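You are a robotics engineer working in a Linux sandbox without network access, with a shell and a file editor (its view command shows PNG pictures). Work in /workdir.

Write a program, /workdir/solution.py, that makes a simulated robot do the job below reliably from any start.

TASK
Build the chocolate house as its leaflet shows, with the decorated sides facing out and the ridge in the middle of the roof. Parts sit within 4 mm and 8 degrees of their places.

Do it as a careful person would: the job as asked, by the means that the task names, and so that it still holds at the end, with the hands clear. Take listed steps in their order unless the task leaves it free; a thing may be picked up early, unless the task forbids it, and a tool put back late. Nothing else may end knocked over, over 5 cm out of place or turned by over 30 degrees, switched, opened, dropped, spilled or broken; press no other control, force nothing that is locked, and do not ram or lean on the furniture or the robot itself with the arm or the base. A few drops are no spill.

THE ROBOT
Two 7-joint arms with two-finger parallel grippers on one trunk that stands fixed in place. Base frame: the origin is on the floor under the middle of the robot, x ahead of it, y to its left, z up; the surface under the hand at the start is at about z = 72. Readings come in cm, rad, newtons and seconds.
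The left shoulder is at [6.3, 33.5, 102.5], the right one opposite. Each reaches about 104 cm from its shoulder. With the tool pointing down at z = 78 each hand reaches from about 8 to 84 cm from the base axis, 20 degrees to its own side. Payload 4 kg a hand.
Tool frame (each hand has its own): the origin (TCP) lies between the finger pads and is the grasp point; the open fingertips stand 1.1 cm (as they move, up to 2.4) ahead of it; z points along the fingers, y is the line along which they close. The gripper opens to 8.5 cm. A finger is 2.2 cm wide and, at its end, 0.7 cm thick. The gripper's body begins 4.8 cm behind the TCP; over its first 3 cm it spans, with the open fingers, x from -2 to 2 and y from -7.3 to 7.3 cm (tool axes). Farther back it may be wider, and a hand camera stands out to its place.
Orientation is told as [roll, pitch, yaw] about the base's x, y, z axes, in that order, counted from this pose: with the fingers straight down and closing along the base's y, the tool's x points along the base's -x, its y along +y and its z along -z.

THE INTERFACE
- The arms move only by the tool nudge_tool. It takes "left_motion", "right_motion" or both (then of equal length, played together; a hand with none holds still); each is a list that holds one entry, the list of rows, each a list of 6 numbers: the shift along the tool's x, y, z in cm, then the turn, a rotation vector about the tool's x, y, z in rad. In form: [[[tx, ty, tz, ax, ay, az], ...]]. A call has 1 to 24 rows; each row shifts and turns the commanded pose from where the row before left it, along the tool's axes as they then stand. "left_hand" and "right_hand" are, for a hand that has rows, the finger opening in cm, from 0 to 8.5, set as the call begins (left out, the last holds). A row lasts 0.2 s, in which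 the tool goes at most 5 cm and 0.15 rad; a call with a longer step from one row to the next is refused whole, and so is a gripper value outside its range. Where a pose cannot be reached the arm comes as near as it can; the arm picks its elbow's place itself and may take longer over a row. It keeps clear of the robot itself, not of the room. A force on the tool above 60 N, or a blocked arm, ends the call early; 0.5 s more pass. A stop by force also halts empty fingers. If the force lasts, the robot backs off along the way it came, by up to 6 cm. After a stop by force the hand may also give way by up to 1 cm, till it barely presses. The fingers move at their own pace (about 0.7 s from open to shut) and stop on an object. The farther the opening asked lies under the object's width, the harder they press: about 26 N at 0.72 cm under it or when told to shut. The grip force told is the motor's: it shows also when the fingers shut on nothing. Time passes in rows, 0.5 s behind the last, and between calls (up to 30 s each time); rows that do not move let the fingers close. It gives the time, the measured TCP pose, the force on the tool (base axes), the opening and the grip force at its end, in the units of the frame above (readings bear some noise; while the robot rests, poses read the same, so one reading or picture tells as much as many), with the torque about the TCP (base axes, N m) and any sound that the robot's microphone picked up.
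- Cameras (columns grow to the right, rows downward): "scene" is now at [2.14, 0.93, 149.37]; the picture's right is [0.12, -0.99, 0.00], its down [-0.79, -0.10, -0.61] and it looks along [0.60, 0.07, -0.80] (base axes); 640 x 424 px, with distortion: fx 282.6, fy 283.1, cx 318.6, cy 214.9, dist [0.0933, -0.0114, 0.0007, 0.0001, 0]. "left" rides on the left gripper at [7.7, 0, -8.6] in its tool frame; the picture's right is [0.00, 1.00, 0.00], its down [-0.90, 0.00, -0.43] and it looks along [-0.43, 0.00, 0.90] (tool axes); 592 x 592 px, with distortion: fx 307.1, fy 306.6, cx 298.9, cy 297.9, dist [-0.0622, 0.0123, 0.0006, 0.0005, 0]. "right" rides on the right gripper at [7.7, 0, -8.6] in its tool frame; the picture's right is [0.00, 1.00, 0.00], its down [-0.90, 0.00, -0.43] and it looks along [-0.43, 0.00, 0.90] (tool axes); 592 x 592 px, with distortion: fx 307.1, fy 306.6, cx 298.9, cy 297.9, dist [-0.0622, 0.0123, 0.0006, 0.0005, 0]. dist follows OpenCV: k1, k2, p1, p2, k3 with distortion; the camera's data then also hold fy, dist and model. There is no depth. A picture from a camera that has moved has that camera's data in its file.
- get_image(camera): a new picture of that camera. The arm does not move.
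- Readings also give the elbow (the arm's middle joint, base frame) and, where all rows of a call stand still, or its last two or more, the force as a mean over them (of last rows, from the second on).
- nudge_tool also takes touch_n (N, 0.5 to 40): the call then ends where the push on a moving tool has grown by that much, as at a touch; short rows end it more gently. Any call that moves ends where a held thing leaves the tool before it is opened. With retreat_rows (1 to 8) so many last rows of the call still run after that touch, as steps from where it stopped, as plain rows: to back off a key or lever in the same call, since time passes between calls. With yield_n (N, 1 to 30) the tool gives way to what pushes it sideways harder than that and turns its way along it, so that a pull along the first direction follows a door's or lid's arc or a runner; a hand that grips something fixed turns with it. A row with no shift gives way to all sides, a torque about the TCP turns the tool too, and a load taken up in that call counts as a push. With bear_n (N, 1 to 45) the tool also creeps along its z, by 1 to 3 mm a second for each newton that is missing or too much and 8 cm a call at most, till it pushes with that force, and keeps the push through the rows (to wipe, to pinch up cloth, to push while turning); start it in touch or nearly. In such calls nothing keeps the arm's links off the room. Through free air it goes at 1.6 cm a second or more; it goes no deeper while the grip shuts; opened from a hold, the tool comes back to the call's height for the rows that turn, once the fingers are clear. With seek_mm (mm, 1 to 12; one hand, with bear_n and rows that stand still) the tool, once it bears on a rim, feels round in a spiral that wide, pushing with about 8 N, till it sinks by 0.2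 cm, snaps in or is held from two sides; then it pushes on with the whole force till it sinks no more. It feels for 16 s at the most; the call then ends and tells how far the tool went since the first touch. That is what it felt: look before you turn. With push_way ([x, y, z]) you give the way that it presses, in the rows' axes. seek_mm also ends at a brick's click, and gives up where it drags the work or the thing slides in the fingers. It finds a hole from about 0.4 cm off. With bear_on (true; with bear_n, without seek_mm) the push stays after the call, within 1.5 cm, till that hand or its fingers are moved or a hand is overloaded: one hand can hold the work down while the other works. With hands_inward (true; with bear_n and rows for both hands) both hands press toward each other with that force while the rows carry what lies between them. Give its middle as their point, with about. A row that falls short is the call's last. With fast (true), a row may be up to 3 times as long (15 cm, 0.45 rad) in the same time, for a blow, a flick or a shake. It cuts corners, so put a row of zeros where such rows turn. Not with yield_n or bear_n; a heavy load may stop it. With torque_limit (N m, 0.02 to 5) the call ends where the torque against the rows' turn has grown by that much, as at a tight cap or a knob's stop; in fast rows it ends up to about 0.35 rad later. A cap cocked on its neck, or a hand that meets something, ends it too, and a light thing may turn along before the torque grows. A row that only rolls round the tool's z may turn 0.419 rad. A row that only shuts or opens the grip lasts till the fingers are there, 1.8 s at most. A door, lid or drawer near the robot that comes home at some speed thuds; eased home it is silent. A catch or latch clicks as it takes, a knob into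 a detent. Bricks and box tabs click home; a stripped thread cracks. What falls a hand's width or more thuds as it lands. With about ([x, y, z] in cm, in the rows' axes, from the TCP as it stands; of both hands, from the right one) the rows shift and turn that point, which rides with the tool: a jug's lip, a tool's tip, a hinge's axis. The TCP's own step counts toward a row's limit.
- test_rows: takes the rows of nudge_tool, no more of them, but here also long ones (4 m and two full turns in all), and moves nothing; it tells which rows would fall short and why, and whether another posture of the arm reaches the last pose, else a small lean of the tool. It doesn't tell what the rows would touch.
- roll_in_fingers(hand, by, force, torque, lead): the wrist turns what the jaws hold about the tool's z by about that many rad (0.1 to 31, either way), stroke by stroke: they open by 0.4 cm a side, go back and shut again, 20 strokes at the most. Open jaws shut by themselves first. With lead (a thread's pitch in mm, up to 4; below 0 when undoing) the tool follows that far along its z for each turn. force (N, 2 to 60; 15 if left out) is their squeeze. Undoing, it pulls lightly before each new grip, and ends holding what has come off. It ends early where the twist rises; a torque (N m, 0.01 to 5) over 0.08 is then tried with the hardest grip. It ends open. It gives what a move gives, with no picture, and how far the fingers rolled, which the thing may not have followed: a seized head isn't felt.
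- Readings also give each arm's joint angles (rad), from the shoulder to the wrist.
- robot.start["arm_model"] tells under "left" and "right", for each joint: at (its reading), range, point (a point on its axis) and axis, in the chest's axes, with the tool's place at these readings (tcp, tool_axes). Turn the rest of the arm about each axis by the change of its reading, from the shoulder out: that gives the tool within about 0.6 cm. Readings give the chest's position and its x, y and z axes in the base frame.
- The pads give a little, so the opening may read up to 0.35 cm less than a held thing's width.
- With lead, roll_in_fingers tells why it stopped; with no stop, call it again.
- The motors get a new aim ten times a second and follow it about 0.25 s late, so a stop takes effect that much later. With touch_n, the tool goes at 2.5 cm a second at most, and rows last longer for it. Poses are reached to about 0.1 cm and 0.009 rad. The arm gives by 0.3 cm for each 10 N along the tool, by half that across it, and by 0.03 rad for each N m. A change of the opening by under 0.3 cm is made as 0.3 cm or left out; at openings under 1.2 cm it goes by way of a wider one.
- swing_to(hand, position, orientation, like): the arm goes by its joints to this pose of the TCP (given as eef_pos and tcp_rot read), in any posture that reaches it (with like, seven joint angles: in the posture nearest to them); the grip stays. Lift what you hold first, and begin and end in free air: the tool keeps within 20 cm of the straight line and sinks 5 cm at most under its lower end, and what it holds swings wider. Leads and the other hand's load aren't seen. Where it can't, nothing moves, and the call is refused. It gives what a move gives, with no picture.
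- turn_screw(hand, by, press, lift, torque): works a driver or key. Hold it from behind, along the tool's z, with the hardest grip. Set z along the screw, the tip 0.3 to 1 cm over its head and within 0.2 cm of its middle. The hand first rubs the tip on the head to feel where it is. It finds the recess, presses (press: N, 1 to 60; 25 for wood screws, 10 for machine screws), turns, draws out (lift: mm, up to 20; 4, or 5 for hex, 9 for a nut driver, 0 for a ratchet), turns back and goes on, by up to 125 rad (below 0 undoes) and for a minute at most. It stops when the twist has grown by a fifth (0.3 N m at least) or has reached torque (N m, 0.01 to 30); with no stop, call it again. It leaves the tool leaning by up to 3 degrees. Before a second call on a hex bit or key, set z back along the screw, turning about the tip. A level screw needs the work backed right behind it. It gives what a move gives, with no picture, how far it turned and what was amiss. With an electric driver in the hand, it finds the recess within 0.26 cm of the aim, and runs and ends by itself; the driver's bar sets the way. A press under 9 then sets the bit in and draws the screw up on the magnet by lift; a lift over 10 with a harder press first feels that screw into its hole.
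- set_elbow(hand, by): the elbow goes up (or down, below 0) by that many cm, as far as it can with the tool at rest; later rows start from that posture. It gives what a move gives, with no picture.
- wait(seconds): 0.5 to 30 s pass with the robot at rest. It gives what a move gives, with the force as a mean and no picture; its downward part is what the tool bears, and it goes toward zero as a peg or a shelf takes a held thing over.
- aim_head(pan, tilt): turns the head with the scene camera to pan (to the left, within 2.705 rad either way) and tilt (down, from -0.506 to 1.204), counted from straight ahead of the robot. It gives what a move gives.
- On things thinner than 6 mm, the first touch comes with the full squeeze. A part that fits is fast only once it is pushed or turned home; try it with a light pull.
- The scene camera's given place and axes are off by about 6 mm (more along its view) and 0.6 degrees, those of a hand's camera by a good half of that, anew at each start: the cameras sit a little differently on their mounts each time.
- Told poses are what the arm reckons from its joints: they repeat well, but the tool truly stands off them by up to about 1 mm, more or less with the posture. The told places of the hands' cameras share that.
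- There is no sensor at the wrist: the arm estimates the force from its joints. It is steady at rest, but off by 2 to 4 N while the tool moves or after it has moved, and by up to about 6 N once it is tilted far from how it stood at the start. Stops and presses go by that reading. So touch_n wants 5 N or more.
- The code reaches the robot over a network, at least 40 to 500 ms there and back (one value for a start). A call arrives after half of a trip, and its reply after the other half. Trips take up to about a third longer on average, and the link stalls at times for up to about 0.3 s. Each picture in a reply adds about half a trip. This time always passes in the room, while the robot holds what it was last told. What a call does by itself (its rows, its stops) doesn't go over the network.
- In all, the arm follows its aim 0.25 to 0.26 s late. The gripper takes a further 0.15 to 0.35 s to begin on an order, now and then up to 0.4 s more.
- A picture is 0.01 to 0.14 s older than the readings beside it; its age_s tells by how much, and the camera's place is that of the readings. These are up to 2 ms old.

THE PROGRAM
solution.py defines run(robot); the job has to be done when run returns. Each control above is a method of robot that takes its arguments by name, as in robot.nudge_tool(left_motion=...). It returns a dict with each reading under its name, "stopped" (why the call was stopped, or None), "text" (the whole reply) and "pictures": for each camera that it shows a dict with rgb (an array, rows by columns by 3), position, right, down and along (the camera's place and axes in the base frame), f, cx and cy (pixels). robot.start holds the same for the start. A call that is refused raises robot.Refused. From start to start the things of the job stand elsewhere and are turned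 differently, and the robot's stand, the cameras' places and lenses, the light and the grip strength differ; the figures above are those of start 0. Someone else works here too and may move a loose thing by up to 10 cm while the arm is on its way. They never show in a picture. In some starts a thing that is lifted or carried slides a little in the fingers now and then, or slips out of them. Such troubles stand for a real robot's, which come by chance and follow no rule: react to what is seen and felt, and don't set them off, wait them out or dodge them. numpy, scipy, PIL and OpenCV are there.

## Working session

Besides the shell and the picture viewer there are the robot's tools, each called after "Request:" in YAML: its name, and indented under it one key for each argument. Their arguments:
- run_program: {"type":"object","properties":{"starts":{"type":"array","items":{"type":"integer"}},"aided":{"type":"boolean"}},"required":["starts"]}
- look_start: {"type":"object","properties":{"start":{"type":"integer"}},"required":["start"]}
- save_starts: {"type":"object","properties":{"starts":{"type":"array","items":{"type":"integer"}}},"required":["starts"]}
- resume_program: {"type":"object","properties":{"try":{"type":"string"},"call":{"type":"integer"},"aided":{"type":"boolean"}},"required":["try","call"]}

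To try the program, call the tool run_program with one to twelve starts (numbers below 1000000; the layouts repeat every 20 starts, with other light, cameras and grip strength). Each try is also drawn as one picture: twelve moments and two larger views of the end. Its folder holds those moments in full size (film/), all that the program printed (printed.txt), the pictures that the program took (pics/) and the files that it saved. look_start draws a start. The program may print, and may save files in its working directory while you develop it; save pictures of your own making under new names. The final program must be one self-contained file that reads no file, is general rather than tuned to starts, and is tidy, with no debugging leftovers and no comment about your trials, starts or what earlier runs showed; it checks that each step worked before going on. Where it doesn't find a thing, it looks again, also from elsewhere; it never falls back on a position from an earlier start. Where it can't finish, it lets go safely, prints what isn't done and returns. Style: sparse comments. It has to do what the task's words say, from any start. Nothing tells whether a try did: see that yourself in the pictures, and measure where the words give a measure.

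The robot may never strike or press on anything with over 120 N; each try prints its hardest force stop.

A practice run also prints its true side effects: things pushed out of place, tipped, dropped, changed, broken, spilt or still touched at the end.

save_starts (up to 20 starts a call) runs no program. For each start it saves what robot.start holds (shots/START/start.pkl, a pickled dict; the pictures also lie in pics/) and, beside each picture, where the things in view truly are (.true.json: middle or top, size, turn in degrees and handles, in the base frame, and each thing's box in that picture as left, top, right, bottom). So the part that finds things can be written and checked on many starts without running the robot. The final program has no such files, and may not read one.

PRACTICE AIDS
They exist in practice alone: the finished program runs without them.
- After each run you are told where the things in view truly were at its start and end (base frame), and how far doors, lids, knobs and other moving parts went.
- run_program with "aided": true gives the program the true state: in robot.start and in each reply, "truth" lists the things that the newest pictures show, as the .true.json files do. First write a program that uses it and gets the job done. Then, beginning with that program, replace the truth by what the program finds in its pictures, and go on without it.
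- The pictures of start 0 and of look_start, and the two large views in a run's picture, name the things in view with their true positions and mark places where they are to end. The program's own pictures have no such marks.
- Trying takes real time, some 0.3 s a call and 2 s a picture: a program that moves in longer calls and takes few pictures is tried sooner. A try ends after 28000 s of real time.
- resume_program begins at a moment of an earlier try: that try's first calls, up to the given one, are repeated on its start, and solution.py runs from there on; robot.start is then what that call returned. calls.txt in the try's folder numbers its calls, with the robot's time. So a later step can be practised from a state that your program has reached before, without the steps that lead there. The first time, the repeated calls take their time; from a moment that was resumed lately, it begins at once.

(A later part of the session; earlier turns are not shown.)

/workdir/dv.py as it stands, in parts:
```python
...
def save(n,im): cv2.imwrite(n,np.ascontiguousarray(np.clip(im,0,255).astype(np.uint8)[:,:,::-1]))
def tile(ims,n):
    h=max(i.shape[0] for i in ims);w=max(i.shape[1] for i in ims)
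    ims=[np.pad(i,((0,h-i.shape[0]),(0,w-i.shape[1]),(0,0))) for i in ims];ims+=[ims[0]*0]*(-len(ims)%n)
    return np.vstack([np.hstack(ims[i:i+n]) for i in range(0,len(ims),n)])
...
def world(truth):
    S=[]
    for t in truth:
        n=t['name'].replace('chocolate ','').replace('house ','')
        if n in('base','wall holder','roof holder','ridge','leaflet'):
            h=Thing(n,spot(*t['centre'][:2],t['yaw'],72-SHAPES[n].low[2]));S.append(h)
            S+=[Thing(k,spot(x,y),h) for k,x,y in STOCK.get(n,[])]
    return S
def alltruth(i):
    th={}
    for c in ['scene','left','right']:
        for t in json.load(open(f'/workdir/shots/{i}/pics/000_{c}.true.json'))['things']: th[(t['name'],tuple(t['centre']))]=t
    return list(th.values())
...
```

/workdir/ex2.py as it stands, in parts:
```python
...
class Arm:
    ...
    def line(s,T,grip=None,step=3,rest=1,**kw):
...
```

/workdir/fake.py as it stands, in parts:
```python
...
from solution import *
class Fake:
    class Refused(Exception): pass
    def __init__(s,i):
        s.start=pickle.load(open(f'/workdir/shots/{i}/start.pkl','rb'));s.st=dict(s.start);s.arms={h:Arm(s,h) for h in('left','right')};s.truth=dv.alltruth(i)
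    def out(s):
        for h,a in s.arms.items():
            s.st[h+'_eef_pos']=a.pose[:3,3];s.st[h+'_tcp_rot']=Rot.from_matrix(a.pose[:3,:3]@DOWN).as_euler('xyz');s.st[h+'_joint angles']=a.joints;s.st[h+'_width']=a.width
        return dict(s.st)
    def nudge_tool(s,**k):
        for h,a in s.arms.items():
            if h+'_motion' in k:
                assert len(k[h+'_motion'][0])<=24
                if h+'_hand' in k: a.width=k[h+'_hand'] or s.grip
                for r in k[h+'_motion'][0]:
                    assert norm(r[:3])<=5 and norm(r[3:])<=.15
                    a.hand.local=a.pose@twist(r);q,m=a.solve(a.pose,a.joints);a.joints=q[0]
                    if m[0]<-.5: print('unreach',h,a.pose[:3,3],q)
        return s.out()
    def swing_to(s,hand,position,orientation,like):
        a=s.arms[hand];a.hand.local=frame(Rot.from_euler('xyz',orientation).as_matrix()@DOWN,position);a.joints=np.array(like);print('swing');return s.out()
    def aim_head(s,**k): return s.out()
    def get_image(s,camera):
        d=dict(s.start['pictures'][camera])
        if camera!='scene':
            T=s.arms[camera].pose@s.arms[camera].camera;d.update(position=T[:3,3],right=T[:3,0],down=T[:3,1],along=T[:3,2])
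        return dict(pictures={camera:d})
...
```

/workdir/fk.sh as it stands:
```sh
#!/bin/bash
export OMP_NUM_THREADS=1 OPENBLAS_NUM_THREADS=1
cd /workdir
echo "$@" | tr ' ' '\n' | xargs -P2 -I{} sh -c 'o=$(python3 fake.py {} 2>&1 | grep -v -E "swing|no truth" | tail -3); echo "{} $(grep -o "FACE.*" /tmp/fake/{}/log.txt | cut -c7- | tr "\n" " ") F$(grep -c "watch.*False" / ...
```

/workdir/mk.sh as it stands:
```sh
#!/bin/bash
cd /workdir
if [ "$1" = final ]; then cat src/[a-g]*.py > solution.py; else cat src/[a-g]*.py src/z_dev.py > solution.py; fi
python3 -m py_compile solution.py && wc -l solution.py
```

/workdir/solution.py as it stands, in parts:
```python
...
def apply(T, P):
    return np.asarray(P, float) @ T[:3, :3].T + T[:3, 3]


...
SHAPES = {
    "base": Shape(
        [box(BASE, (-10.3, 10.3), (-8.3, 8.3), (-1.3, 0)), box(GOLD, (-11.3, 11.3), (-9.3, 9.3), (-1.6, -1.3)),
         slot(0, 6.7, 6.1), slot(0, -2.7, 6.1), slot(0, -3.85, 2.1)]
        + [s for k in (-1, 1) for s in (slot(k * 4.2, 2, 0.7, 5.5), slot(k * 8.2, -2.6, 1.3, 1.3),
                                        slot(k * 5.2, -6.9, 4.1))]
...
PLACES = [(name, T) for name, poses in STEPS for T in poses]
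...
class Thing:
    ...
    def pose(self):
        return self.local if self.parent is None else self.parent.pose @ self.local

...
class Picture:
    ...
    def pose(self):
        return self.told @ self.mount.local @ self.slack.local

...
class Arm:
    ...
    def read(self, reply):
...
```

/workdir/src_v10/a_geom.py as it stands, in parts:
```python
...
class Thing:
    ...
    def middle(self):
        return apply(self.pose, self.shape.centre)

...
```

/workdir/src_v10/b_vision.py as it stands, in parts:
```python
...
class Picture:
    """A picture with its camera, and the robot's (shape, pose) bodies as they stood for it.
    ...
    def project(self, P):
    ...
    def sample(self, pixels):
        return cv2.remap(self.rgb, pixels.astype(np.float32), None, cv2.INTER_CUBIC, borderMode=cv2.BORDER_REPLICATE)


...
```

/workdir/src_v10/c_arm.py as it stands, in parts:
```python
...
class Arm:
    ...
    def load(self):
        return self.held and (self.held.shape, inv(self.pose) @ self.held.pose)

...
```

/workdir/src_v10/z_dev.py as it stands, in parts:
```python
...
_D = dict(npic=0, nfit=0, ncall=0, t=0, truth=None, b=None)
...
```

```bash
cd /workdir; cat src/a_geom.py
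```

```text
"""Builds the chocolate house: finds the parts by fitting their models to the camera pictures,
plans a grip and a way for each, and sets it into its place. Lengths are in cm."""
from collections import Counter
from contextlib import suppress
from copy import copy
from functools import lru_cache
from itertools import cycle, islice, product

import cv2
import numpy as np
from numpy.linalg import inv, norm
from scipy.linalg import eigh
from scipy.ndimage import gaussian_filter, gaussian_filter1d
from scipy.optimize import least_squares
from scipy.spatial import ConvexHull
from scipy.spatial.transform import Rotation as Rot

TABLE_Z = 72.0
TAB, SHOULDER = 0.8, 0.13
EMPTY = 0.25  # fingers closer than this hold nothing
X, Y, Z = np.eye(3)
DOWN = np.diag([-1.0, 1.0, -1.0])


class Trouble(Exception):
    """A step did not work and has to be tried anew."""


class Stuck(Exception):
    """The job cannot be finished."""


# ---------------------------------------------------------------- poses

def shift(x=0.0, y=0.0, z=0.0):
    T = np.eye(4)
    T[:3, 3] = x, y, z
    return T


def frame(R, p=(0, 0, 0)):
    T = shift(*p)
    T[:3, :3] = R
    return T


def turn(axis, degrees):
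    return frame(Rot.from_euler(axis, degrees, degrees=True).as_matrix())


def spot(x, y, yaw=0.0, z=0.0):
    return shift(x, y, z) @ turn("z", yaw)


def twist(v):
    return frame(cv2.Rodrigues(np.array(v[3:], float))[0], v[:3])


def untwist(T):
    return np.r_[T[:3, 3], Rot.from_matrix(T[:3, :3]).as_rotvec()]


def apply(T, P):
    return np.asarray(P, float) @ T[:3, :3].T + T[:3, 3]


def undone(poses):
    U = np.zeros_like(poses) + np.eye(4)
    U[..., :3, :3] = poses[..., :3, :3].swapaxes(-1, -2)
    U[..., :3, 3:] = -U[..., :3, :3] @ poses[..., :3, 3:]
    return U


def spread_over(poses, P):
    """The points as they lie at each of the poses."""
    return (P @ poses[:, :3, :3].transpose(0, 2, 1) + poses[:, None, :3, 3]).reshape(-1, 3)


def apart(A, B):
    """Distance and angle (degrees) between two poses."""
    v = untwist(inv(A) @ B)
    return norm(v[:3]), np.degrees(norm(v[3:]))


def near(A, B, distance, degrees):
    return all(np.less(apart(A, B), (distance, degrees)))


def first(items):
    return items[0]


def unit(V):
    return V / (norm(V, axis=-1, keepdims=True) + 1e-12)


def raised(T, height):
    return shift(z=height) @ T


def between(A, B, count):
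    """So many poses on the straight way from A to B, with B as the last."""
    v = untwist(inv(A) @ B)
    return np.array([A @ twist(v * k / count) for k in range(1, count + 1)])


# ---------------------------------------------------------------- models

TABLE, DARK, MILK, BASE, SLOT, GOLD, WOOD, CREAM, GREEN, PINK, WINDOW, PAPER, ROBOT, UNKNOWN = range(14)


class Shape:
    """A union of convex solids, each given as (material, corner points)."""

    def __init__(self, solids, spacing=0.4):
        planes, points, tangents = [], [], []
        for _, V in solids:
            V = np.asarray(V, float)
            hull = ConvexHull(V)
            faces = hull.equations[np.unique(hull.equations.round(4) + 0.0, axis=0, return_index=True)[1]]
            planes.append(faces)
            V = V[hull.vertices]
            on = abs(V @ faces[:, :3].T + faces[:, 3]) < 1e-4
            for i, j in zip(*np.nonzero(np.triu(on.astype(int) @ on.T >= 2, 1))):
                length = norm(V[j] - V[i])
                if length > 0.25:
                    n = max(1, round(length / spacing))
                    points.append(V[i] + ((np.arange(n) + 0.5) / n)[:, None] * (V[j] - V[i]))
                    tangents.append(np.tile((V[j] - V[i]) / length, (n, 1)))
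        self.hulls = [(faces, np.min(V, 0), np.max(V, 0)) for faces, (_, V) in zip(planes, solids)]
        self.materials = np.array([m for m, _ in solids])
        self.planes = np.vstack(planes)
        self.owner = np.repeat(np.arange(len(planes)), [len(p) for p in planes])
        self.starts = np.searchsorted(self.owner, np.arange(len(planes)))
        self.points, self.tangents = np.vstack(points), np.vstack(tangents)
        self.corners = np.vstack([V for _, V in solids])
        self.skin = np.vstack([self.corners, self.points[::2]])
        self.low, self.high = self.corners.min(0), self.corners.max(0)
        self.centre = (self.low + self.high) / 2
        self.radius = norm(self.corners - self.centre, axis=1).max()

    def cast(self, origin, rays):
        """Depth, material and normal where each ray first meets the shape."""
        along = rays @ self.planes[:, :3].T
        along[along == 0] = 1e-12
        t = -(self.planes[:, :3] @ origin + self.planes[:, 3]) / along
        entering = np.where(along < 0, t, -np.inf)
        enter = np.maximum.reduceat(entering, self.starts, axis=1)
        leave = np.minimum.reduceat(np.where(along > 0, t, np.inf), self.starts, axis=1)
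        enter[(enter > leave) | (enter < 0.5)] = np.inf
        solid = enter.argmin(1)
        face = np.where(self.owner == solid[:, None], entering, -np.inf).argmax(1)
        return enter.min(1), self.materials[solid], self.planes[face, :3]

    def distance(self, P, limit):
        """A lower bound of the least distance of the points from the shape, up to limit."""
        P = P[((P > self.low - limit) & (P < self.high + limit)).all(1)]
        for planes, low, high in self.hulls if len(P) else []:
            boxed = np.maximum(low - P, P - high).max(1)
            near = boxed < limit
            if near.any():
                limit = min(limit, np.maximum(boxed[near], (P[near] @ planes[:, :3].T + planes[:, 3]).max(1)).min())
        return limit


def box(material, xs, ys, zs):
    return material, list(product(xs, ys, zs))


def sheet(material, outline, ys=(-0.3, 0.3)):
    return material, [(x, y, z) for x, z in outline for y in ys]


def mirrored(outline):
    return outline + [(-x, z) for x, z in outline]


def lathe(material, profile, sides=16, x=0.0, y=0.0, squash=1.0):
    angles = np.arange(sides) * 2 * np.pi / sides
    return material, [(x + r * np.cos(a), y + squash * r * np.sin(a), z) for r, z in profile for a in angles]


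def slot(x, y, length, width=0.7):
    return box(SLOT, (x - length / 2, x + length / 2), (y - width / 2, y + width / 2), (-0.01, 0.003))


def tab(material, length):
    return material, [(x * (length / 2 - cut), y * (0.3 - cut), z) for x, y in product((-1, 1), repeat=2)
                      for cut, z in ((0.15, -TAB), (0, -0.66), (0, SHOULDER))]


def heart(material, tip, size):
    return sheet(material, [(x * size, tip + z * size) for x, z in mirrored([(1, 1.35), (1, 1.65), (0.6, 1.95)]) + [(0, 0)]],
                 (-0.33, -0.29))


def windows(x, half, zs):
    return [box(WINDOW, (s * x - half, s * x + half), (-0.33, -0.29), zs) for s in (-1, 1)]


# A board's origin is the middle of its top. A part's origin is the middle of the line on which it
# stands; its decorated side faces -y.
HOUSE_Y, APEX, EAVE = 2.0, 9.6, 4.95
SHAPES = {
    "base": Shape(
        [box(BASE, (-10.3, 10.3), (-8.3, 8.3), (-1.3, 0)), box(GOLD, (-11.3, 11.3), (-9.3, 9.3), (-1.6, -1.3)),
         slot(0, 6.7, 6.1), slot(0, -2.7, 6.1), slot(0, -3.85, 2.1)]
        + [s for k in (-1, 1) for s in (slot(k * 4.2, 2, 0.7, 5.5), slot(k * 8.2, -2.6, 1.3, 1.3),
                                        slot(k * 5.2, -6.9, 4.1))]
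        + [lathe(CREAM, [(0.8, 0), (0.8, 0.06)], 12, x, y, 0.67) for x, y in ((0.3, -5), (-0.3, -6.2), (0.3, -7.4))]),
    "wall holder": Shape([box(WOOD, (-6.5, 6.5), (-13, 13), (-1.6, 0)), slot(0, 10.5, 6.1), slot(0, 3.5, 6.1),
                          slot(0, -3.5, 5.5), slot(0, -10.5, 5.5)]),
    "roof holder": Shape([box(WOOD, (-7.5, 7.5), (-14, 14), (-1.6, 0)), slot(0, 11, 12.1), slot(0, 4.5, 12.1),
                          slot(4.8, -1.4, 2.1), slot(-3.2, -1.4, 4.1), slot(-3.2, -6.6, 4.1),
                          slot(5.2, -8.5, 1.3, 1.3), slot(-2.5, -12.2, 1.3, 1.3)]),
    "wall": Shape([sheet(DARK, mirrored([(4.3, SHOULDER), (4.3, 4.9)])), tab(DARK, 5.4)] + windows(2.1, 1.2, (1.42, 3.56))),
    "gable": Shape(
        [sheet(DARK, mirrored([(4.5, SHOULDER), (4.5, 5.1)]) + [(0, APEX)]), tab(DARK, 6.0), heart(PINK, 5.35, 1.08)]
        + [sheet(DARK, [(k * x, z) for x, z in outline]) for k in (-1, 1) for outline in (
            [(4.5, 3.0), (5.35, 4.25), (4.5, 5.1)], [(5.35, 4.25), (5.85, 4.75), (5.45, 5.15), (EAVE, APEX - EAVE)])]
        + windows(3.0, 0.8, (1.57, 3.73))),
    "door": Shape([sheet(PINK, mirrored([(1.4, SHOULDER)] + [(1.4 * np.cos(a), 2.87 + 1.4 * np.sin(a))
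                                                             for a in np.radians([0, 20, 40, 60, 80])])),
                   tab(PINK, 2.0), heart(CREAM, 2.55, 0.56)], 0.3),
    "roof slab": Shape([(MILK, [(k * x, y, z) for k in (-1, 1) for x, y, z in (
        (5.85, -0.3, -0.63), (5.85, -0.3, 5.95), (6, -0.15, -TAB), (6, -0.15, 6.1),
        (6, 0.15, -TAB), (6, 0.3, -0.65), (6, 0.3, 6.1))])]
                       + [(MILK, [(k * x, y, z) for x, y in ((3.87, 0.3), (4.35, 0.3), (4.0, 0.8), (3.87, 0.8))
                                  for z in (0.9, 4.4)]) for k in (-1, 1)]),
    "ridge": Shape([(CREAM, [(k * x, end * y, z) for end in (-1, 1) for x, y, z in (
        (0, 6, 1.55), (0, 6, 1.81), (0, 5.85, 2.02), (1.94, 5.85, 0.08), (1.9, 5.9, 0), (1.81, 6, 0), (1.55, 6, 0))])
                    for k in (-1, 1)]
                   + [sheet(DARK, [(0, 1.9), (k, 1.0), (k, 4.1), (0, 4.1)], (-1, 1)) for k in (-1, 1)]
                   + [box(CREAM, (-1.12, 1.12), (-1.12, 1.12), (4.1, 4.4))]),
    "tree": Shape([(DARK, [(x * r, y * r, z) for x, y in product((-1, 1), repeat=2)
                           for r, z in ((0.45, -TAB), (0.6, -0.6), (0.6, 0.8))]),
                   lathe(GREEN, [(1.8, 0.7), (1.8, 1.55), (1.25, 2.6)], 20),
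                   lathe(GREEN, [(1.45, 2.6), (1.45, 3.4), (0.8, 4.55)]),
                   lathe(GREEN, [(1.05, 4.55), (1.05, 5.12), (0.1, 6.5)])], 0.3),
    "fence": Shape([sheet(CREAM, mirrored([(3.1, SHOULDER), (3.1, 0.84)])), tab(CREAM, 4.0),
                    box(CREAM, (-2.6, 2.6), (-0.2, 0.2), (1.55, 1.9))]
                   + [sheet(CREAM, [(x + u, z) for u, z in mirrored([(0.45, 0.84), (0.45, 2.5)]) + [(0, 3.0)]])
                      for x in (-2.6, -1.3, 0, 1.3, 2.6)]),
    "leaflet": Shape([(PAPER, [(x, y, z) for x in (-21, 21) for y, z in ((-9.65, 0), (5.4, 26.5), (9.65, 0))])], 1.0),
}
STOCK = {
    "wall holder": [("wall", 0, -10.5), ("wall", 0, -3.5), ("gable", 0, 3.5), ("gable", 0, 10.5)],
    "roof holder": [("roof slab", 0, 4.5), ("roof slab", 0, 11), ("door", 4.8, -1.4), ("fence", -3.2, -1.4),
                    ("fence", -3.2, -6.6), ("tree", 5.2, -8.5), ("tree", -2.5, -12.2)],
}
TAB_LENGTH = {"wall": 5.4, "gable": 6.0, "roof slab": 12.0, "door": 2.0, "fence": 4.0}
SYMMETRY = {"tree": (0, 90, 180, 270), "fence": (0, 180), "ridge": (0, 180)}

# The steps of the leaflet, with the places of the parts on the base.
ON_ROOF = shift(0, -EAVE, APEX - EAVE) @ turn("x", -45) @ shift(0, -0.3, TAB)
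STEPS = [
    ("wall", [spot(4.2, HOUSE_Y, 90), spot(-4.2, HOUSE_Y, -90)]),
    ("gable", [spot(0, 6.7, 180), spot(0, -2.7)]),
    ("door", [spot(0, -3.85)]),
    ("roof slab", [spot(0, HOUSE_Y, yaw) @ ON_ROOF for yaw in (90, -90)]),
    ("ridge", [spot(0, HOUSE_Y, 0, APEX + 0.6 * np.sqrt(2) - 1.5)]),
    ("tree", [spot(8.2, -2.6), spot(-8.2, -2.6)]),
    ("fence", [spot(5.2, -6.9), spot(-5.2, -6.9)]),
]
PLACES = [(name, T) for name, poses in STEPS for T in poses]


def flipped(name, axis):
    """A half turn of a part that keeps its middle plane and the middle of its outline."""
    middle = shift(z=SHAPES[name].centre[2])
    return middle @ turn(axis, 180) @ inv(middle)


def propped(degrees):
    """A slab turned up from the roof by so much, with its lower edge still in the gables' hooks."""
    return shift(0, 0.3, 0.6 * np.sin(np.radians(degrees)) - TAB) @ turn("x", degrees) @ shift(0, -0.3, TAB)


def postures(shape, fallen):
    """Ways in which a thing can be on a flat top, with its middle over the origin."""
    ups = [up for up in product((-1, 0, 1), repeat=3) if 0 < np.abs(up).sum() < 3] if fallen else [Z]
    turns = [frame(Rot.align_vectors(Z, unit(np.array(up)))[0].as_matrix()) for up in ups]
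    return [shift(*-apply(T, shape.centre)[:2], -apply(T, shape.corners)[:, 2].min()) @ T for T in turns]


def fingertip(opening):
    """How far the fingertips stand ahead of the TCP."""
    return np.sqrt(5.715 ** 2 - (opening / 2 - 0.49) ** 2) - 3.2


@lru_cache(maxsize=None)
def gripper(opening):
    y, z = opening / 2, fingertip(opening)
    elbow = (6.0 + 0.08 * opening, -5.4 - 0.26 * opening)
    links = [
        (1.1, [(y, z), (y + 0.7, z), (y, z - 3.75), (y + 0.7, z - 3.75)]),
        (0.75, [(y + 0.7, z - 0.6), (y + 1.3, z - 0.7), (y + 0.7, z - 3.9), (y + 1.5, z - 3.9)]),
        (1.6, [(y + 0.1, z - 3.95), (y + 1.9, z - 3.95), (y + 3.2, z - 5.0), (y + 2.6, z - 6.0), (y + 0.1, z - 5.3)]),
        (1.95, [(y + 0.1, z - 5.0), (y + 1.5, z - 5.0), (0.6, -7.7), (2.0, -8.3)]),
        (1.9, [(y + 2.0, z - 5.6), (y + 3.2, z - 5.0), (elbow[0] + 0.6, elbow[1]), (elbow[0], elbow[1] - 1.0),
               (elbow[0] - 0.8, elbow[1])]),
        (0.6, [(3.0, -8.0), (3.0, -9.5), (elbow[0], elbow[1] - 0.8), (elbow[0] - 1.2, elbow[1] + 1.0)])]
    solids = [(ROBOT, [(x, k * v, w) for x in (-half, half) for v, w in outline]) for half, outline in links for k in (-1, 1)]
    solids += [lathe(ROBOT, [(2.2, -6.4), (3.9, -8.0), (3.9, -14.5)], 10, squash=1.1),
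               box(ROBOT, (-2.0, 2.0), (-2.6, 2.6), (-8.0, -5.2)),
               box(ROBOT, (-6.3, -3.0), (-1.6, 1.6), (-11.5, -6.3)),
               sheet(ROBOT, [(6.2, -9.3), (9.2, -7.9), (10.7, -11.0), (7.6, -12.4), (3.7, -12.6)], (-1.6, 1.6)),
               lathe(ROBOT, [(4.6, -14.5), (4.6, -35.0)], 8),
               box(ROBOT, (0, 8.0), (-5.0, 5.0), (-19.0, -14.0))]
    return Shape(solids, 0.6)


class Thing:
    """Something with a pose relative to what carries it. The robot keeps its berth from it, and pushes it
    by no more than its leeway."""

    def __init__(self, name, local, parent=None, shape=None, berth=0.0):
        self.name, self.local, self.parent = name, local, parent
        self.shape = shape or SHAPES.get(name)
        self.berth, self.leeway = berth, 3.5
        self.lost, self.tried, self.pushed = False, [], np.zeros(3)

    @property
    def pose(self):
        return self.local if self.parent is None else self.parent.pose @ self.local

    def set_down(self, pose):
        """The thing lies at the pose from now on, on a spot of the table of its own."""
        self.parent = Thing("spot", spot(*apply(pose, self.shape.centre)[:2], z=TABLE_Z))
        self.local = inv(self.parent.local) @ pose

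    @property
    def loose(self):
        return self.root.name == "spot"

    @property
    def root(self):
        return self if self.parent is None else self.parent.root

    @property
    def middle(self):
        return apply(self.pose, self.shape.centre)

    def rides_on(self, other):
        return self is other or (self.parent is not None and self.parent.rides_on(other))


def trace(bodies, origin, rays):
    """What each ray meets among the (shape, pose) bodies: index, depth, material and normal."""
    depth = np.where(rays[:, 2] < -0.02, (TABLE_Z - origin[2]) / np.minimum(rays[:, 2], -0.02), 1e4)
    material = np.where(depth < 1e4, TABLE, UNKNOWN)
    index, normal = np.full(len(rays), -1), np.tile(Z, (len(rays), 1))
    for k, (shape, T) in enumerate(bodies):
        to = apply(T, shape.centre) - origin
        near = np.nonzero(to @ to - np.maximum(rays @ to, 0) ** 2 < shape.radius ** 2)[0]
        for i in np.array_split(near, len(near) // 4000 + 1) if len(near) else []:
            t, m, n = shape.cast(apply(inv(T), origin), rays[i] @ T[:3, :3])
            hit = t < depth[i]
            i = i[hit]
            depth[i], material[i], index[i], normal[i] = t[hit], m[hit], k, n[hit] @ T[:3, :3].T
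    return index, depth, material, normal


def gap(a, poses, b, B, limit):
    """The least clearance, up to limit, between shape a at any of the poses and shape b at pose B."""
    T = inv(B) @ np.reshape(poses, (-1, 4, 4))
    centres = spread_over(T, a.centre[None])
    T = T[norm(centres - centres.clip(b.low, b.high), axis=1) < a.radius + limit]
    if not len(T):
        return limit
    return min(b.distance(spread_over(T, a.skin), limit), a.distance(spread_over(undone(T), b.skin), limit))


def clearance(bodies, obstacles, limit):
    """The least clearance, up to limit, of the (shape, poses) bodies from the table and the obstacles."""
    for shape, poses in bodies:
        limit = min(limit, spread_over(np.reshape(poses, (-1, 4, 4)), shape.corners)[:, 2].min() - TABLE_Z)
        for thing in obstacles:
            if limit > 0:
                limit = gap(shape, poses, thing.shape, thing.pose, limit + thing.berth) - thing.berth
    return limit
```

```bash
cd /workdir; cat > g60.py <<'EOF'
# the table's front edge in each layout
from dv import *
out={}
for i in range(20):
    st=pickle.load(open(f'shots/{i}/start.pkl','rb'));W={t.name:t for j in (i,i+20) for t in world(alltruth(j))}
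    p=Picture(st['pictures']['scene']);pts=[]
    for y in np.arange(-40,41,2.):
        xs=np.arange(15,45,.1);P=np.c_[xs,np.full(len(xs),y),np.full(len(xs),72.)]
        c=p.sample(p.project(P)[None])[0];ok=(c[:,0]>1.6*c[:,2])&(c[:,0]>70)
        k=[j for j in range(len(xs)-15) if ok[j:j+15].all()]
        if k: pts.append((y,xs[k[0]]))
    pts=np.array(pts);best=None
    for a in range(len(pts)):
        for b in range(a+5,len(pts)):
            l=np.polyfit(pts[[a,b],0],pts[[a,b],1],1);n=(abs(np.polyval(l,pts[:,0])-pts[:,1])<.4).sum()
            if best is None or n>best[0]:best=n,l
    l=best[1];out[i]=l
    print(i,best[0],l,{n:(round(t.middle[0]-np.polyval(l,t.middle[1]),1),round(t.middle[1])) for n,t in W.items() if n in('base','ridge','wall holder','roof holder')})
pickle.dump(out,open('edges.pkl','wb'))
EOF
OMP_NUM_THREADS=1 python3 g60.py | sed 's/np.float64//g'
```

```text
0 38 [ 0.01 41.39] {'base': ((24.2), 6), 'ridge': ((6.4), 6), 'roof holder': ((18.8), 34), 'wall holder': ((22.1), -18)}
1 40 [ 0.01 26.32] {'base': ((23.4), 3), 'ridge': ((6.1), 4), 'wall holder': ((22.7), -20), 'roof holder': ((18.1), 29)}
2 40 [ 0.01 26.22] {'base': ((22.7), 4), 'ridge': ((4.7), -15), 'wall holder': ((22.2), -22), 'roof holder': ((18.7), 29)}
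3 41 [ 0.01 26.73] {'base': ((22.2), -5), 'ridge': ((6.1), -8), 'wall holder': ((25.3), -34), 'roof holder': ((17.0), 17)}
4 40 [ 0.  35.5] {'base': ((26.1), 3), 'ridge': ((7.0), 8), 'roof holder': ((17.9), 24), 'wall holder': ((31.3), -17)}
5 40 [-0.  35.8] {'base': ((23.1), 1), 'ridge': ((7.9), 6), 'roof holder': ((20.2), 28), 'wall holder': ((20.0), -22)}
6 39 [-0.  31.5] {'base': ((25.9), 3), 'ridge': ((8.3), -1), 'roof holder': ((17.8), 26), 'wall holder': ((23.9), -22)}
7 41 [-0.01 26.86] {'base': ((23.8), -6), 'ridge': ((6.4), -14), 'roof holder': ((20.3), 18), 'wall holder': ((23.0), -34)}
8 41 [-0.  35.9] {'base': ((22.4), -4), 'ridge': ((5.0), 8), 'roof holder': ((17.7), 25), 'wall holder': ((22.0), -29)}
9 38 [ 0.  22.2] {'base': ((23.9), 7), 'ridge': ((5.6), 6), 'roof holder': ((19.4), 32), 'wall holder': ((20.8), -19)}
10 37 [ 0.  35.1] {'base': ((23.8), 9), 'ridge': ((6.5), 14), 'wall holder': ((18.4), -14), 'roof holder': ((20.9), 32)}
11 38 [-0.   21.71] {'base': ((25.2), 8), 'ridge': ((5.3), 14), 'roof holder': ((21.2), 34), 'wall holder': ((19.5), -19)}
12 40 [ 0.01 38.26] {'base': ((21.9), 4), 'ridge': ((5.4), 4), 'roof holder': ((15.2), 28), 'wall holder': ((16.8), -21)}
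13 41 [ 0.01 31.9 ] {'base': ((19.6), -3), 'ridge': ((6.1), 0), 'wall holder': ((25.7), -32), 'roof holder': ((17.3), 21)}
14 41 [ 0.  36.9] {'base': ((21.5), -6), 'ridge': ((3.6), -2), 'roof holder': ((21.7), 19), 'wall holder': ((25.9), -33)}
15 35 [ 0.   41.72] {'base': ((20.8), -4), 'ridge': ((2.3), -20), 'roof holder': ((18.6), 20), 'wall holder': ((28.3), -29)}
16 41 [ 0. 31.] {'base': ((23.0), -14), 'ridge': ((7.4), -5), 'roof holder': ((17.5), 13), 'wall holder': ((23.5), -38)}
17 41 [-0. 26.] {'base': ((24.7), -3), 'ridge': ((8.1), 0), 'roof holder': ((19.4), 25), 'wall holder': ((26.7), -28)}
18 41 [ 0.  26.1] {'base': ((22.7), 0), 'ridge': ((5.9), -5), 'wall holder': ((23.0), -28), 'roof holder': ((18.7), 25)}
19 41 [-0.01 27.25] {'base': ((20.9), -8), 'ridge': ((4.9), -12), 'wall holder': ((26.3), -32), 'roof holder': ((19.3), 21)}
```

```bash
cd /workdir; python3 - <<'EOF'
s=open('fake.py').read()
if 'CARRY' not in s:
    s=s.replace("                    if m[0]<-.5:","                    p=S._D['b'].arms[h=='right']\n                    if p.held: CARRY.append((len(S._D['b'].built),p.held.name,h,a.pose@p.load[1],'touch_n' in k))\n                    if m[0]<-.5:").replace("class Fake:","CARRY=[]\nclass Fake:")+"pickle.dump(CARRY,open('carry.pkl','wb'))\n"
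    open('fake.py','w').write(s)
EOF
cat > g61.py <<'EOF'
# carry paths of the stand-in runs
from dv import *
import sys
E=pickle.load(open('edges.pkl','rb'));tot=Counter();ims=[];N=Counter()
for i in range(20):
    C=pickle.load(open(f'/tmp/fake/{i}/carry.pkl','rb'));row=[]
    im=np.full((300,450,3),255,np.uint8);px=lambda P:(int(225-5*P[1]),int(285-5*(P[0]-E[i][1])))
    cv2.line(im,(0,285),(450,285),(0,0,0),1);cv2.putText(im,str(i),(3,14),0,.5,(0,0,0),1)
    for t in {t.name:t for j in (i,i+20) for t in world(alltruth(j))}.values():
        if not t.parent: cv2.polylines(im,[cv2.convexHull(np.array([px(P) for P in apply(t.pose,t.shape.corners)]))],True,(170,170,170))
    for k in range(12):
        c=[x for x in C if x[0]==k];sh=SHAPES[c[0][1]]
        M=np.array([apply(x[3],sh.centre) for x in c]);h=np.array([apply(x[3],sh.corners)[:,2].min()-72 for x in c]);d=M[:,0]-np.polyval(E[i],M[:,1])
        risk=np.exp(-np.maximum(d,0)/(1.5+.25*h));tot[k]+=risk.sum();N[k]+=len(c)
        row.append('%s%2d/%2d/%2d'%(c[0][2][0],h.max(),d.min(),len(c)))
        for P,z in zip(M,h): cv2.circle(im,px(P),1,(int(min(255,z*16)),int(max(0,200-z*14)),0),-1)
    print('%2d'%i,' '.join(row));ims.append(im)
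print({PLACES[k][0]+str(k):round(float(v)/20,2) for k,v in tot.items()},sum(tot.values())/20,sum(N.values())/20)
save('v/a.png',tile(ims,4))
EOF
./mk.sh; time ./fk.sh $(seq 0 19); cp final_v10.py solution.py; python3 g61.py
```

```text
2202 solution.py
0 .89 .89 .74 .65 .90 .94 .52 .75 .46 .46 .60 .75  F0 DEV built 12 calls 368 pics 146 sim 0s real 46s cpu 45s
1 .89 .89 .65 .54 .89 .93 .57 .52 .43 .20 .65 .58  F0 DEV built 12 calls 367 pics 146 sim 0s real 48s cpu 47s
2 .88 .79 .58 .72 .88 .89 .56 .66 .31 .26 .57 .45  F0 DEV built 12 calls 372 pics 146 sim 0s real 45s cpu 44s
3 .88 .78 .61 .50 .88 .90 .56 .77 .50 .29 .69 .78  F0 unreach left [ 34.13  17.05 107.61] [[-0.38 -0.14 -0.84  1.86 -0.03  1.17 -3.05]]
unreach left [ 34.01  17.07 107.99] [[-0.69 -0.24 -1.02  1.86 -0.16  1.19 -3.05]]
DEV built 12 calls 387 pics 146 sim 0s real 48s cpu 48s
5 .88 .79 .57 .71 .75 .71 .55 .76 .30 .33 .67 .67  F0 DEV built 12 calls 366 pics 146 sim 0s real 48s cpu 47s
4 .57 .70 .77 .77 .50 .55 .79 .64 .58 .39 .45 .50  F0 DEV built 12 calls 372 pics 146 sim 0s real 55s cpu 54s
6 .89 .79 .67 .67 .73 .93 .52 .57 .43 .43 .51 .61  F0 DEV built 12 calls 373 pics 146 sim 0s real 44s cpu 44s
7 .87 .87 .35 .62 .89 .92 .55 .88 .46 .25 .46 .67  F0 DEV built 12 calls 376 pics 146 sim 0s real 48s cpu 47s
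8 .88 .78 .39 .60 .88 .90 .64 .77 .26 .29 .43 .78  F0 DEV built 12 calls 365 pics 146 sim 0s real 47s cpu 46s
9 .89 .79 .47 .53 .47 .98 .55 .72 .38 .38 .75 .84  F0 DEV built 12 calls 364 pics 146 sim 0s real 44s cpu 43s
10 .89 .89 .71 .71 .89 .96 .57 .78 .36 .25 .80 .66  F0 DEV built 12 calls 369 pics 146 sim 0s real 45s cpu 45s
11 .89 .79 .69 .58 .89 .94 .52 .36 .36 .49 .63 .50  F0 unreach left [36.14 36.13 87.77] [[-0.27  0.35 -0.2   2.08  0.09  0.86  3.05]]
DEV built 12 calls 376 pics 146 sim 0s real 46s cpu 45s
12 .89 .89 .69 .69 .90 .96 .54 .61 .39 .22 .81 .64  F0 DEV built 12 calls 370 pics 146 sim 0s real 48s cpu 48s
13 .88 .78 .61 .59 .88 .89 .56 .46 .27 .30 .43 .79  F0 unreach right [ 31.44  -8.82 101.59] [[ 0.28 -0.19 -0.42  2.25 -0.14  0.55 -3.05]]
DEV built 12 calls 385 pics 146 sim 0s real 49s cpu 49s
14 .86 .77 .63 .50 .79 .96 .62 .73 .78 .71 .21 .39  F0 DEV built 12 calls 375 pics 146 sim 0s real 51s cpu 51s
15 .56 .70 .88 .64 .19 .50 .79 .63 .64 .84 .52 .24  F2 DEV built 12 calls 376 pics 144 sim 0s real 58s cpu 57s
17 .89 .89 .67 .56 .89 .95 .53 .31 .39 .44 .51 .52  F0 unreach right [ 32.4   -7.34 101.9 ] [[ 0.49 -0.13 -0.24  2.2  -0.07  0.58 -3.05]]
unreach right [ 31.62  -7.4  101.6 ] [[ 0.12 -0.17 -0.6   2.22 -0.15  0.55 -3.05]]
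DEV built 12 calls 366 pics 146 sim 0s real 46s cpu 45s
16 .88 .78 .61 .74 .79 .90 .64 .67 .30 .49 .69 .86  F1 DEV built 12 calls 374 pics 145 sim 0s real 67s cpu 66s
18 .89 .79 .53 .69 .89 .91 .54 .61 .42 .47 .59 .65  F0 DEV built 12 calls 375 pics 146 sim 0s real 46s cpu 45s
19 .89 .79 .43 .67 .90 .95 .53 .56 .39 .44 .51 .52  F0 unreach left [34.72 -1.35 95.98] [[ 1.05  0.12  0.16  2.34 -1.42 -0.03 -1.72]]
DEV built 12 calls 385 pics 146 sim 0s real 48s cpu 47s
 0 r10/11/35 r12/18/93 r 9/18/45 r10/25/63 l 4/16/31 l15/23/43 l12/26/39 l14/ 6/37 l10/ 6/45 l24/13/83 l 4/11/45 l 4/16/30
 1 r10/12/36 r12/19/55 r13/26/51 r 9/17/44 l 4/15/31 l15/22/48 l12/25/35 l27/ 6/76 l 7/ 6/39 l15/ 6/63 l10/ 8/59 l 4/12/47
 2 r10/11/93 r 4/18/40 r 4/25/68 r 9/12/45 l10/17/52 l15/21/96 l12/19/33 r16/ 4/39 l 7/ 6/41 l19/10/76 l 4/17/46 l 9/12/51
 3 r 4/14/39 r 4/21/38 r 4/28/50 r 9/16/48 l 7/11/95 l15/21/45 l12/24/34 r25/ 6/53 l10/ 5/41 l15/ 7/63 l29/ 9/91 l 4/10/47
 4 r 4/20/27 r 4/27/45 r 4/26/37 r12/24/106 l10/16/101 l12/22/49 l13/22/32 l14/ 7/27 l13/ 5/51 l14/ 9/58 l10/ 7/52 l10/16/59
 5 r10/ 9/46 r12/16/53 r 4/16/37 r 7/29/60 l 4/15/37 l17/25/48 l12/24/39 l14/ 7/37 l10/ 7/49 l15/13/73 l 4/12/31 l13/ 9/88
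 6 r10/13/90 r 4/20/40 r 4/24/57 r 9/19/44 r 4/16/30 l15/27/43 l12/22/40 r14/ 8/43 l10/ 5/38 l15/ 9/64 l 9/14/82 l 4/11/47
 7 r 4/13/35 r 9/19/45 r 4/26/50 r 9/17/47 l 4/16/29 l17/25/49 l12/25/36 r26/ 6/54 l 7/ 7/45 l15/12/60 l 4/14/70 l 9/12/48
 8 r 7/11/41 r10/18/38 r 4/29/50 r 9/16/44 l 4/15/32 l17/24/48 l12/22/36 l14/ 5/38 l10/ 5/40 l15/ 9/63 l 4/12/31 l10/ 9/74
 9 r10/17/53 r13/11/35 r13/23/61 r12/14/51 l10/18/50 l17/21/48 l12/22/36 l14/ 5/37 l28/11/72 l 7/ 7/37 l 4/17/36 l 7/12/38
10 r10/ 7/34 r15/14/98 r 9/19/47 r 4/21/47 l10/13/108 l17/24/46 l12/25/39 l14/ 6/36 l 7/ 8/38 l15/12/71 l 4/12/33 l 4/14/29
11 r10/16/49 r 4/ 9/32 r13/23/50 r12/20/52 l 4/17/68 l15/25/43 l12/27/38 l14/ 5/32 l 4/13/34 l20/ 8/60 l 4/16/49 l10/12/57
12 r13/ 6/33 r12/13/89 r 9/15/43 r 4/27/45 l 7/13/81 l17/23/47 l12/19/42 l14/ 2/92 l10/ 2/39 l12/ 7/60 l 7/10/36 l 4/ 8/30
13 r 7/15/92 r 4/21/36 r 4/26/50 r12/13/54 l 7/12/37 l17/21/50 l12/21/39 r14/ 6/55 l10/ 4/47 l28/ 4/82 l 9/ 9/82 l13/ 8/45
14 r 7/15/41 r 4/20/37 r 9/11/47 r 4/23/52 l 4/20/54 l17/20/53 l12/17/35 r27/ 0/79 l10/ 9/53 r28/ 0/74 l 7/14/47 l 7/20/37
15 r 4/15/28 r 4/24/45 r 9/19/53 r 4/20/40 r27/-5/84 l12/24/49 l13/16/34 r16/ 2/57 l10/ 6/51 r15/11/72 l19/12/71 r29/-4/85
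16 r 7/12/43 r 4/19/33 r 9/12/46 r 4/25/58 r10/15/63 l17/20/49 l12/21/36 r14/ 7/59 l10/ 5/40 r28/ 6/67 l 7/11/50 r 9/16/62
17 r10/16/35 r12/23/53 r 4/31/52 r 9/18/44 l 4/16/105 l17/23/50 l12/27/34 l14/ 8/32 l 7/ 8/41 l 7/ 6/55 l 4/15/32 l 9/10/60
18 r 7/12/38 r 4/19/40 r 4/29/69 r 4/16/39 l 7/12/99 l15/23/48 l12/23/33 r19/ 5/44 l 7/ 6/50 l15/ 9/66 l17/13/75 l 9/10/59
19 r 7/16/48 r 4/21/30 r 4/27/62 r12/14/53 l 4/12/98 l15/22/45 l12/23/36 r27/ 4/79 l10/ 7/40 l28/ 9/87 l 4/11/48 l12/ 9/68
{'wall0': 0.19, 'wall1': 0.11, 'gable2': 0.07, 'gable3': 0.1, 'door4': 0.81, 'roof slab5': 0.17, 'roof slab6': 0.08, 'ridge7': 3.62, 'tree8': 1.1, 'tree9': 1.91, 'fence10': 0.74, 'fence11': 1.23} 10.117581104237305 617.05
real	8m19.819s
user	16m13.607s
sys	0m2.723s
```

View /workdir/v/a.png

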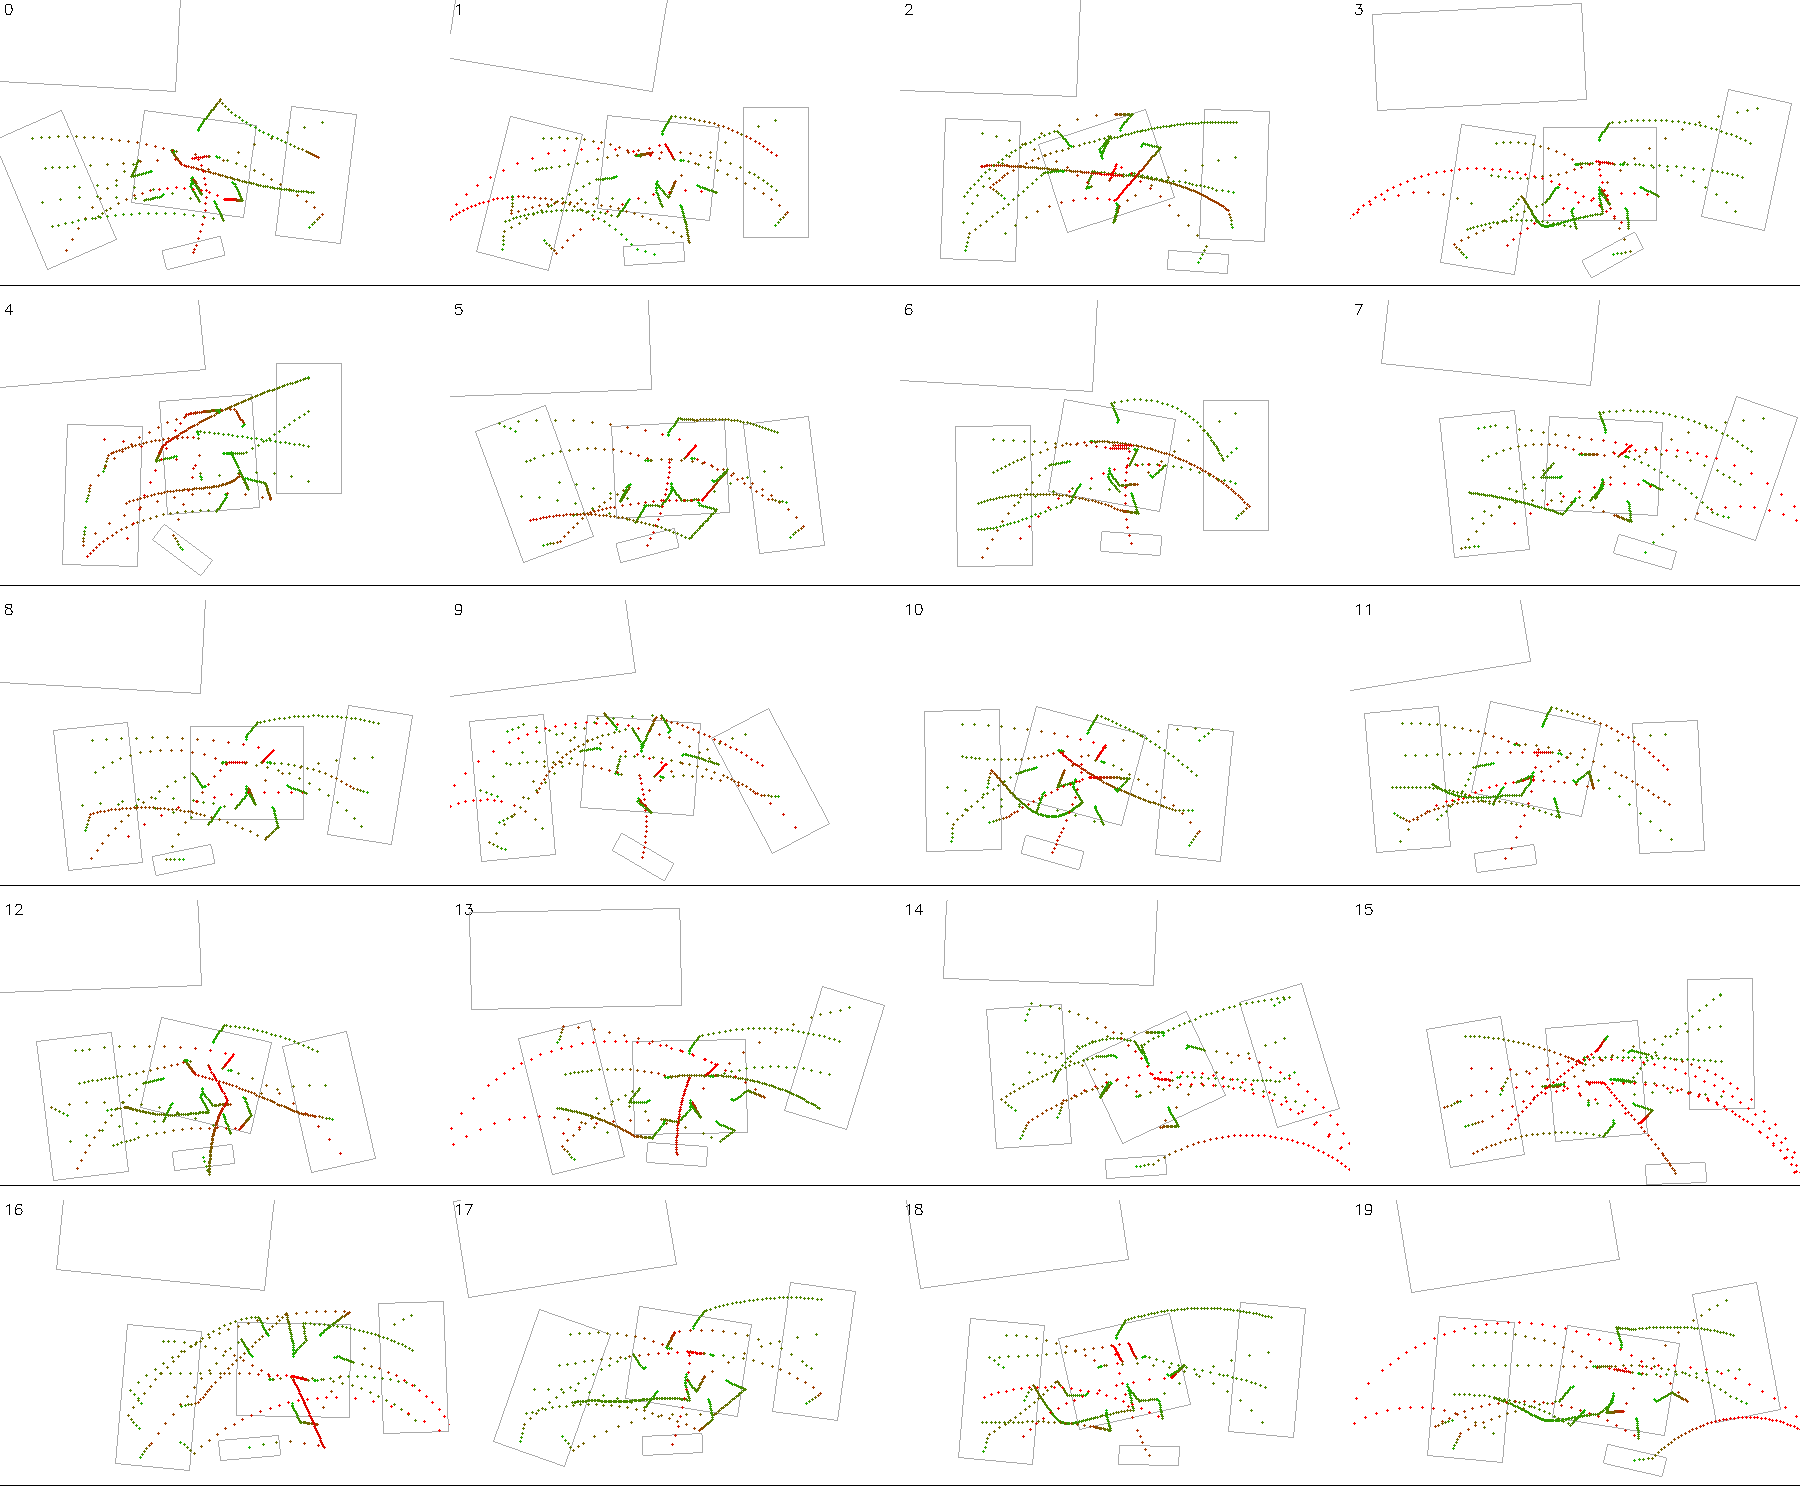

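```bash
cd /workdir; sed -n 60,100p dv.py; grep -n "travel\|route" src/z_dev.py src/e_build.py src/d_plan.py; mkdir -p fake10; for i in $(seq 0 19); do mkdir -p fake10/$i; cp /tmp/fake/$i/{snaps,carry}.pkl fake10/$i/; done; du -sh fake10; ls runs | awk -F_ '{print $1}' | uniq -c | tr '\n' ' '; ls runs/*/snaps.pkl | wc -l; df -h /workdir | tail -1
```

```text
    def get(s,n):
        memo={}
        def un(o):
            if isinstance(o,tuple) and o and isinstance(o[0],str) and o[0][0]=='@':
                return SHAPES[o[1]] if o[0]=='@shape' else gripper(o[1]) if o[0]=='@gripper' else (s.rgb(o[1]) if o[1] else np.zeros((592,592,3),np.float32))
            if isinstance(o,dict):
                if id(o) in memo:return memo[id(o)]
                if '@set' in o:return {un(v) for v in o['@set']}
                if '@dict' in o:return {un(k):un(v) for k,v in o['@dict']}
                r=memo[id(o)]=object.__new__(globals()[o['@']])
                for k,v in o.items():
                    if k!='@':r.__dict__[k]=un(v)
                return r
            if isinstance(o,list):return [un(v) for v in o]
            return o
        k=un(s.snaps[n][1])
        for p in k.get('pictures',[]):
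            if not hasattr(p,'bodies'): p.bodies=k['b'].arms[0].both() if 'b' in k else ()
        for t in k['b'].things if 'b' in k else []: t.__dict__.setdefault('tried',[])
        return k
def vv(T):
    v=untwist(T);return "%s %s"%(v[:3],np.degrees(v[3:]).round(1))
def showfit(run,n,z=3,r=110,refit=True,full=False,g=.6):
    k=run.get(n);k.pop('call',0);st={x:x.local for x in k['free']}
    if refit:
        f=fit(**k);print(n,[(t.name,int(a),int(b)) for t,(a,b) in f.items() if b],[(x.name,vv(inv(st[x])@x.local)) for x in st])
    t=k['things'][0];ims=[]
    for p in k['pictures']:
        crop=None if full else around(p,apply(t.pose,t.shape.centre),r)
        ims.append(overlay(p,k['scene'],z,crop,g,Edges(p,k['things'],k['scene'])))
    return ims

def true_leaflet(b,name):
    L=next(t for t in b.things if t.name=='leaflet');T=[x for x in alltruth(int(name.split('start')[1])%20) if 'leaflet' in x['name']]
    L.berth=1.0
    if T: L.local=spot(*T[0]['centre'][:2],T[0]['yaw'],72)
    else: L.local=shift(-1)@L.local@turn('z',180*(L.local[0,1]<0))
src/z_dev.py:46:    if mode == "travel" and (not _D.get("trav") or len(rows) < 6 or "touch_n" in k): return None
src/z_dev.py:50:    s.r.nudge_tool(**{key: [rows[:i]]}); s.r.nudge_tool(**{key: [rows[i:i + 1 + 2 * (mode == "travel")]], arm.side + "_hand": min(8.5, arm.width + 1.4)})
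src/z_dev.py:51:    if mode != "travel":
src/z_dev.py:138:_wrap(Builder, "travel", lambda s, arm, goal, q, *a: _D.update(trav=arm) or LOG("  travel#%d" % SNAP("travel", b=s, arm=arm, goal=goal, q=q, a=a), arm.side, goal[:3, 3], "q", q), lambda *a, **k: _D.update(trav=None))
src/e_build.py:24:    def travel(self, arm, goal, q, opening=None):
src/e_build.py:25:        way = route(arm, goal, q, self.obstacles(arm), opening)
src/e_build.py:28:                way = route(arm, goal, q, self.obstacles(arm), opening)
src/e_build.py:47:            return self.travel(arm, goal, joints, opening)
src/e_build.py:62:        way = None if near(arm.pose, goal, 3, 10) else route(arm, goal, q, self.obstacles(arm))
src/e_build.py:95:            if T is not arm.pose and route(arm, T, q, self.obstacles(arm), 8.5):
src/e_build.py:96:                self.travel(arm, T, q, 8.5)
src/e_build.py:282:            self.travel(arm, goal, arm.solve(goal)[0][0], 8.5)
src/e_build.py:389:            self.travel(giver, *plan.meeting)
src/d_plan.py:382:def route(arm, goal, q, obstacles, opening=None):
26M	fake10
      1 002       1 003       1 004       3 005       2 007       8 008       8 009       1 010       1 011       8 012       8 013      10 014      10 015       1 016       8 017      10 018      10 019      10 020       4 021       4 022      10 023      10 024       1 025       1 026       1 027       1 028       1 029       6 030       1 031       1 032      10 033       3 034      10 035      10 036       1 037       1 038       1 039       2 040       1 041       1 042       1 043       1 044      11 045       1 046 77
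/dev/vda        252G   18G   64G  22% /
```

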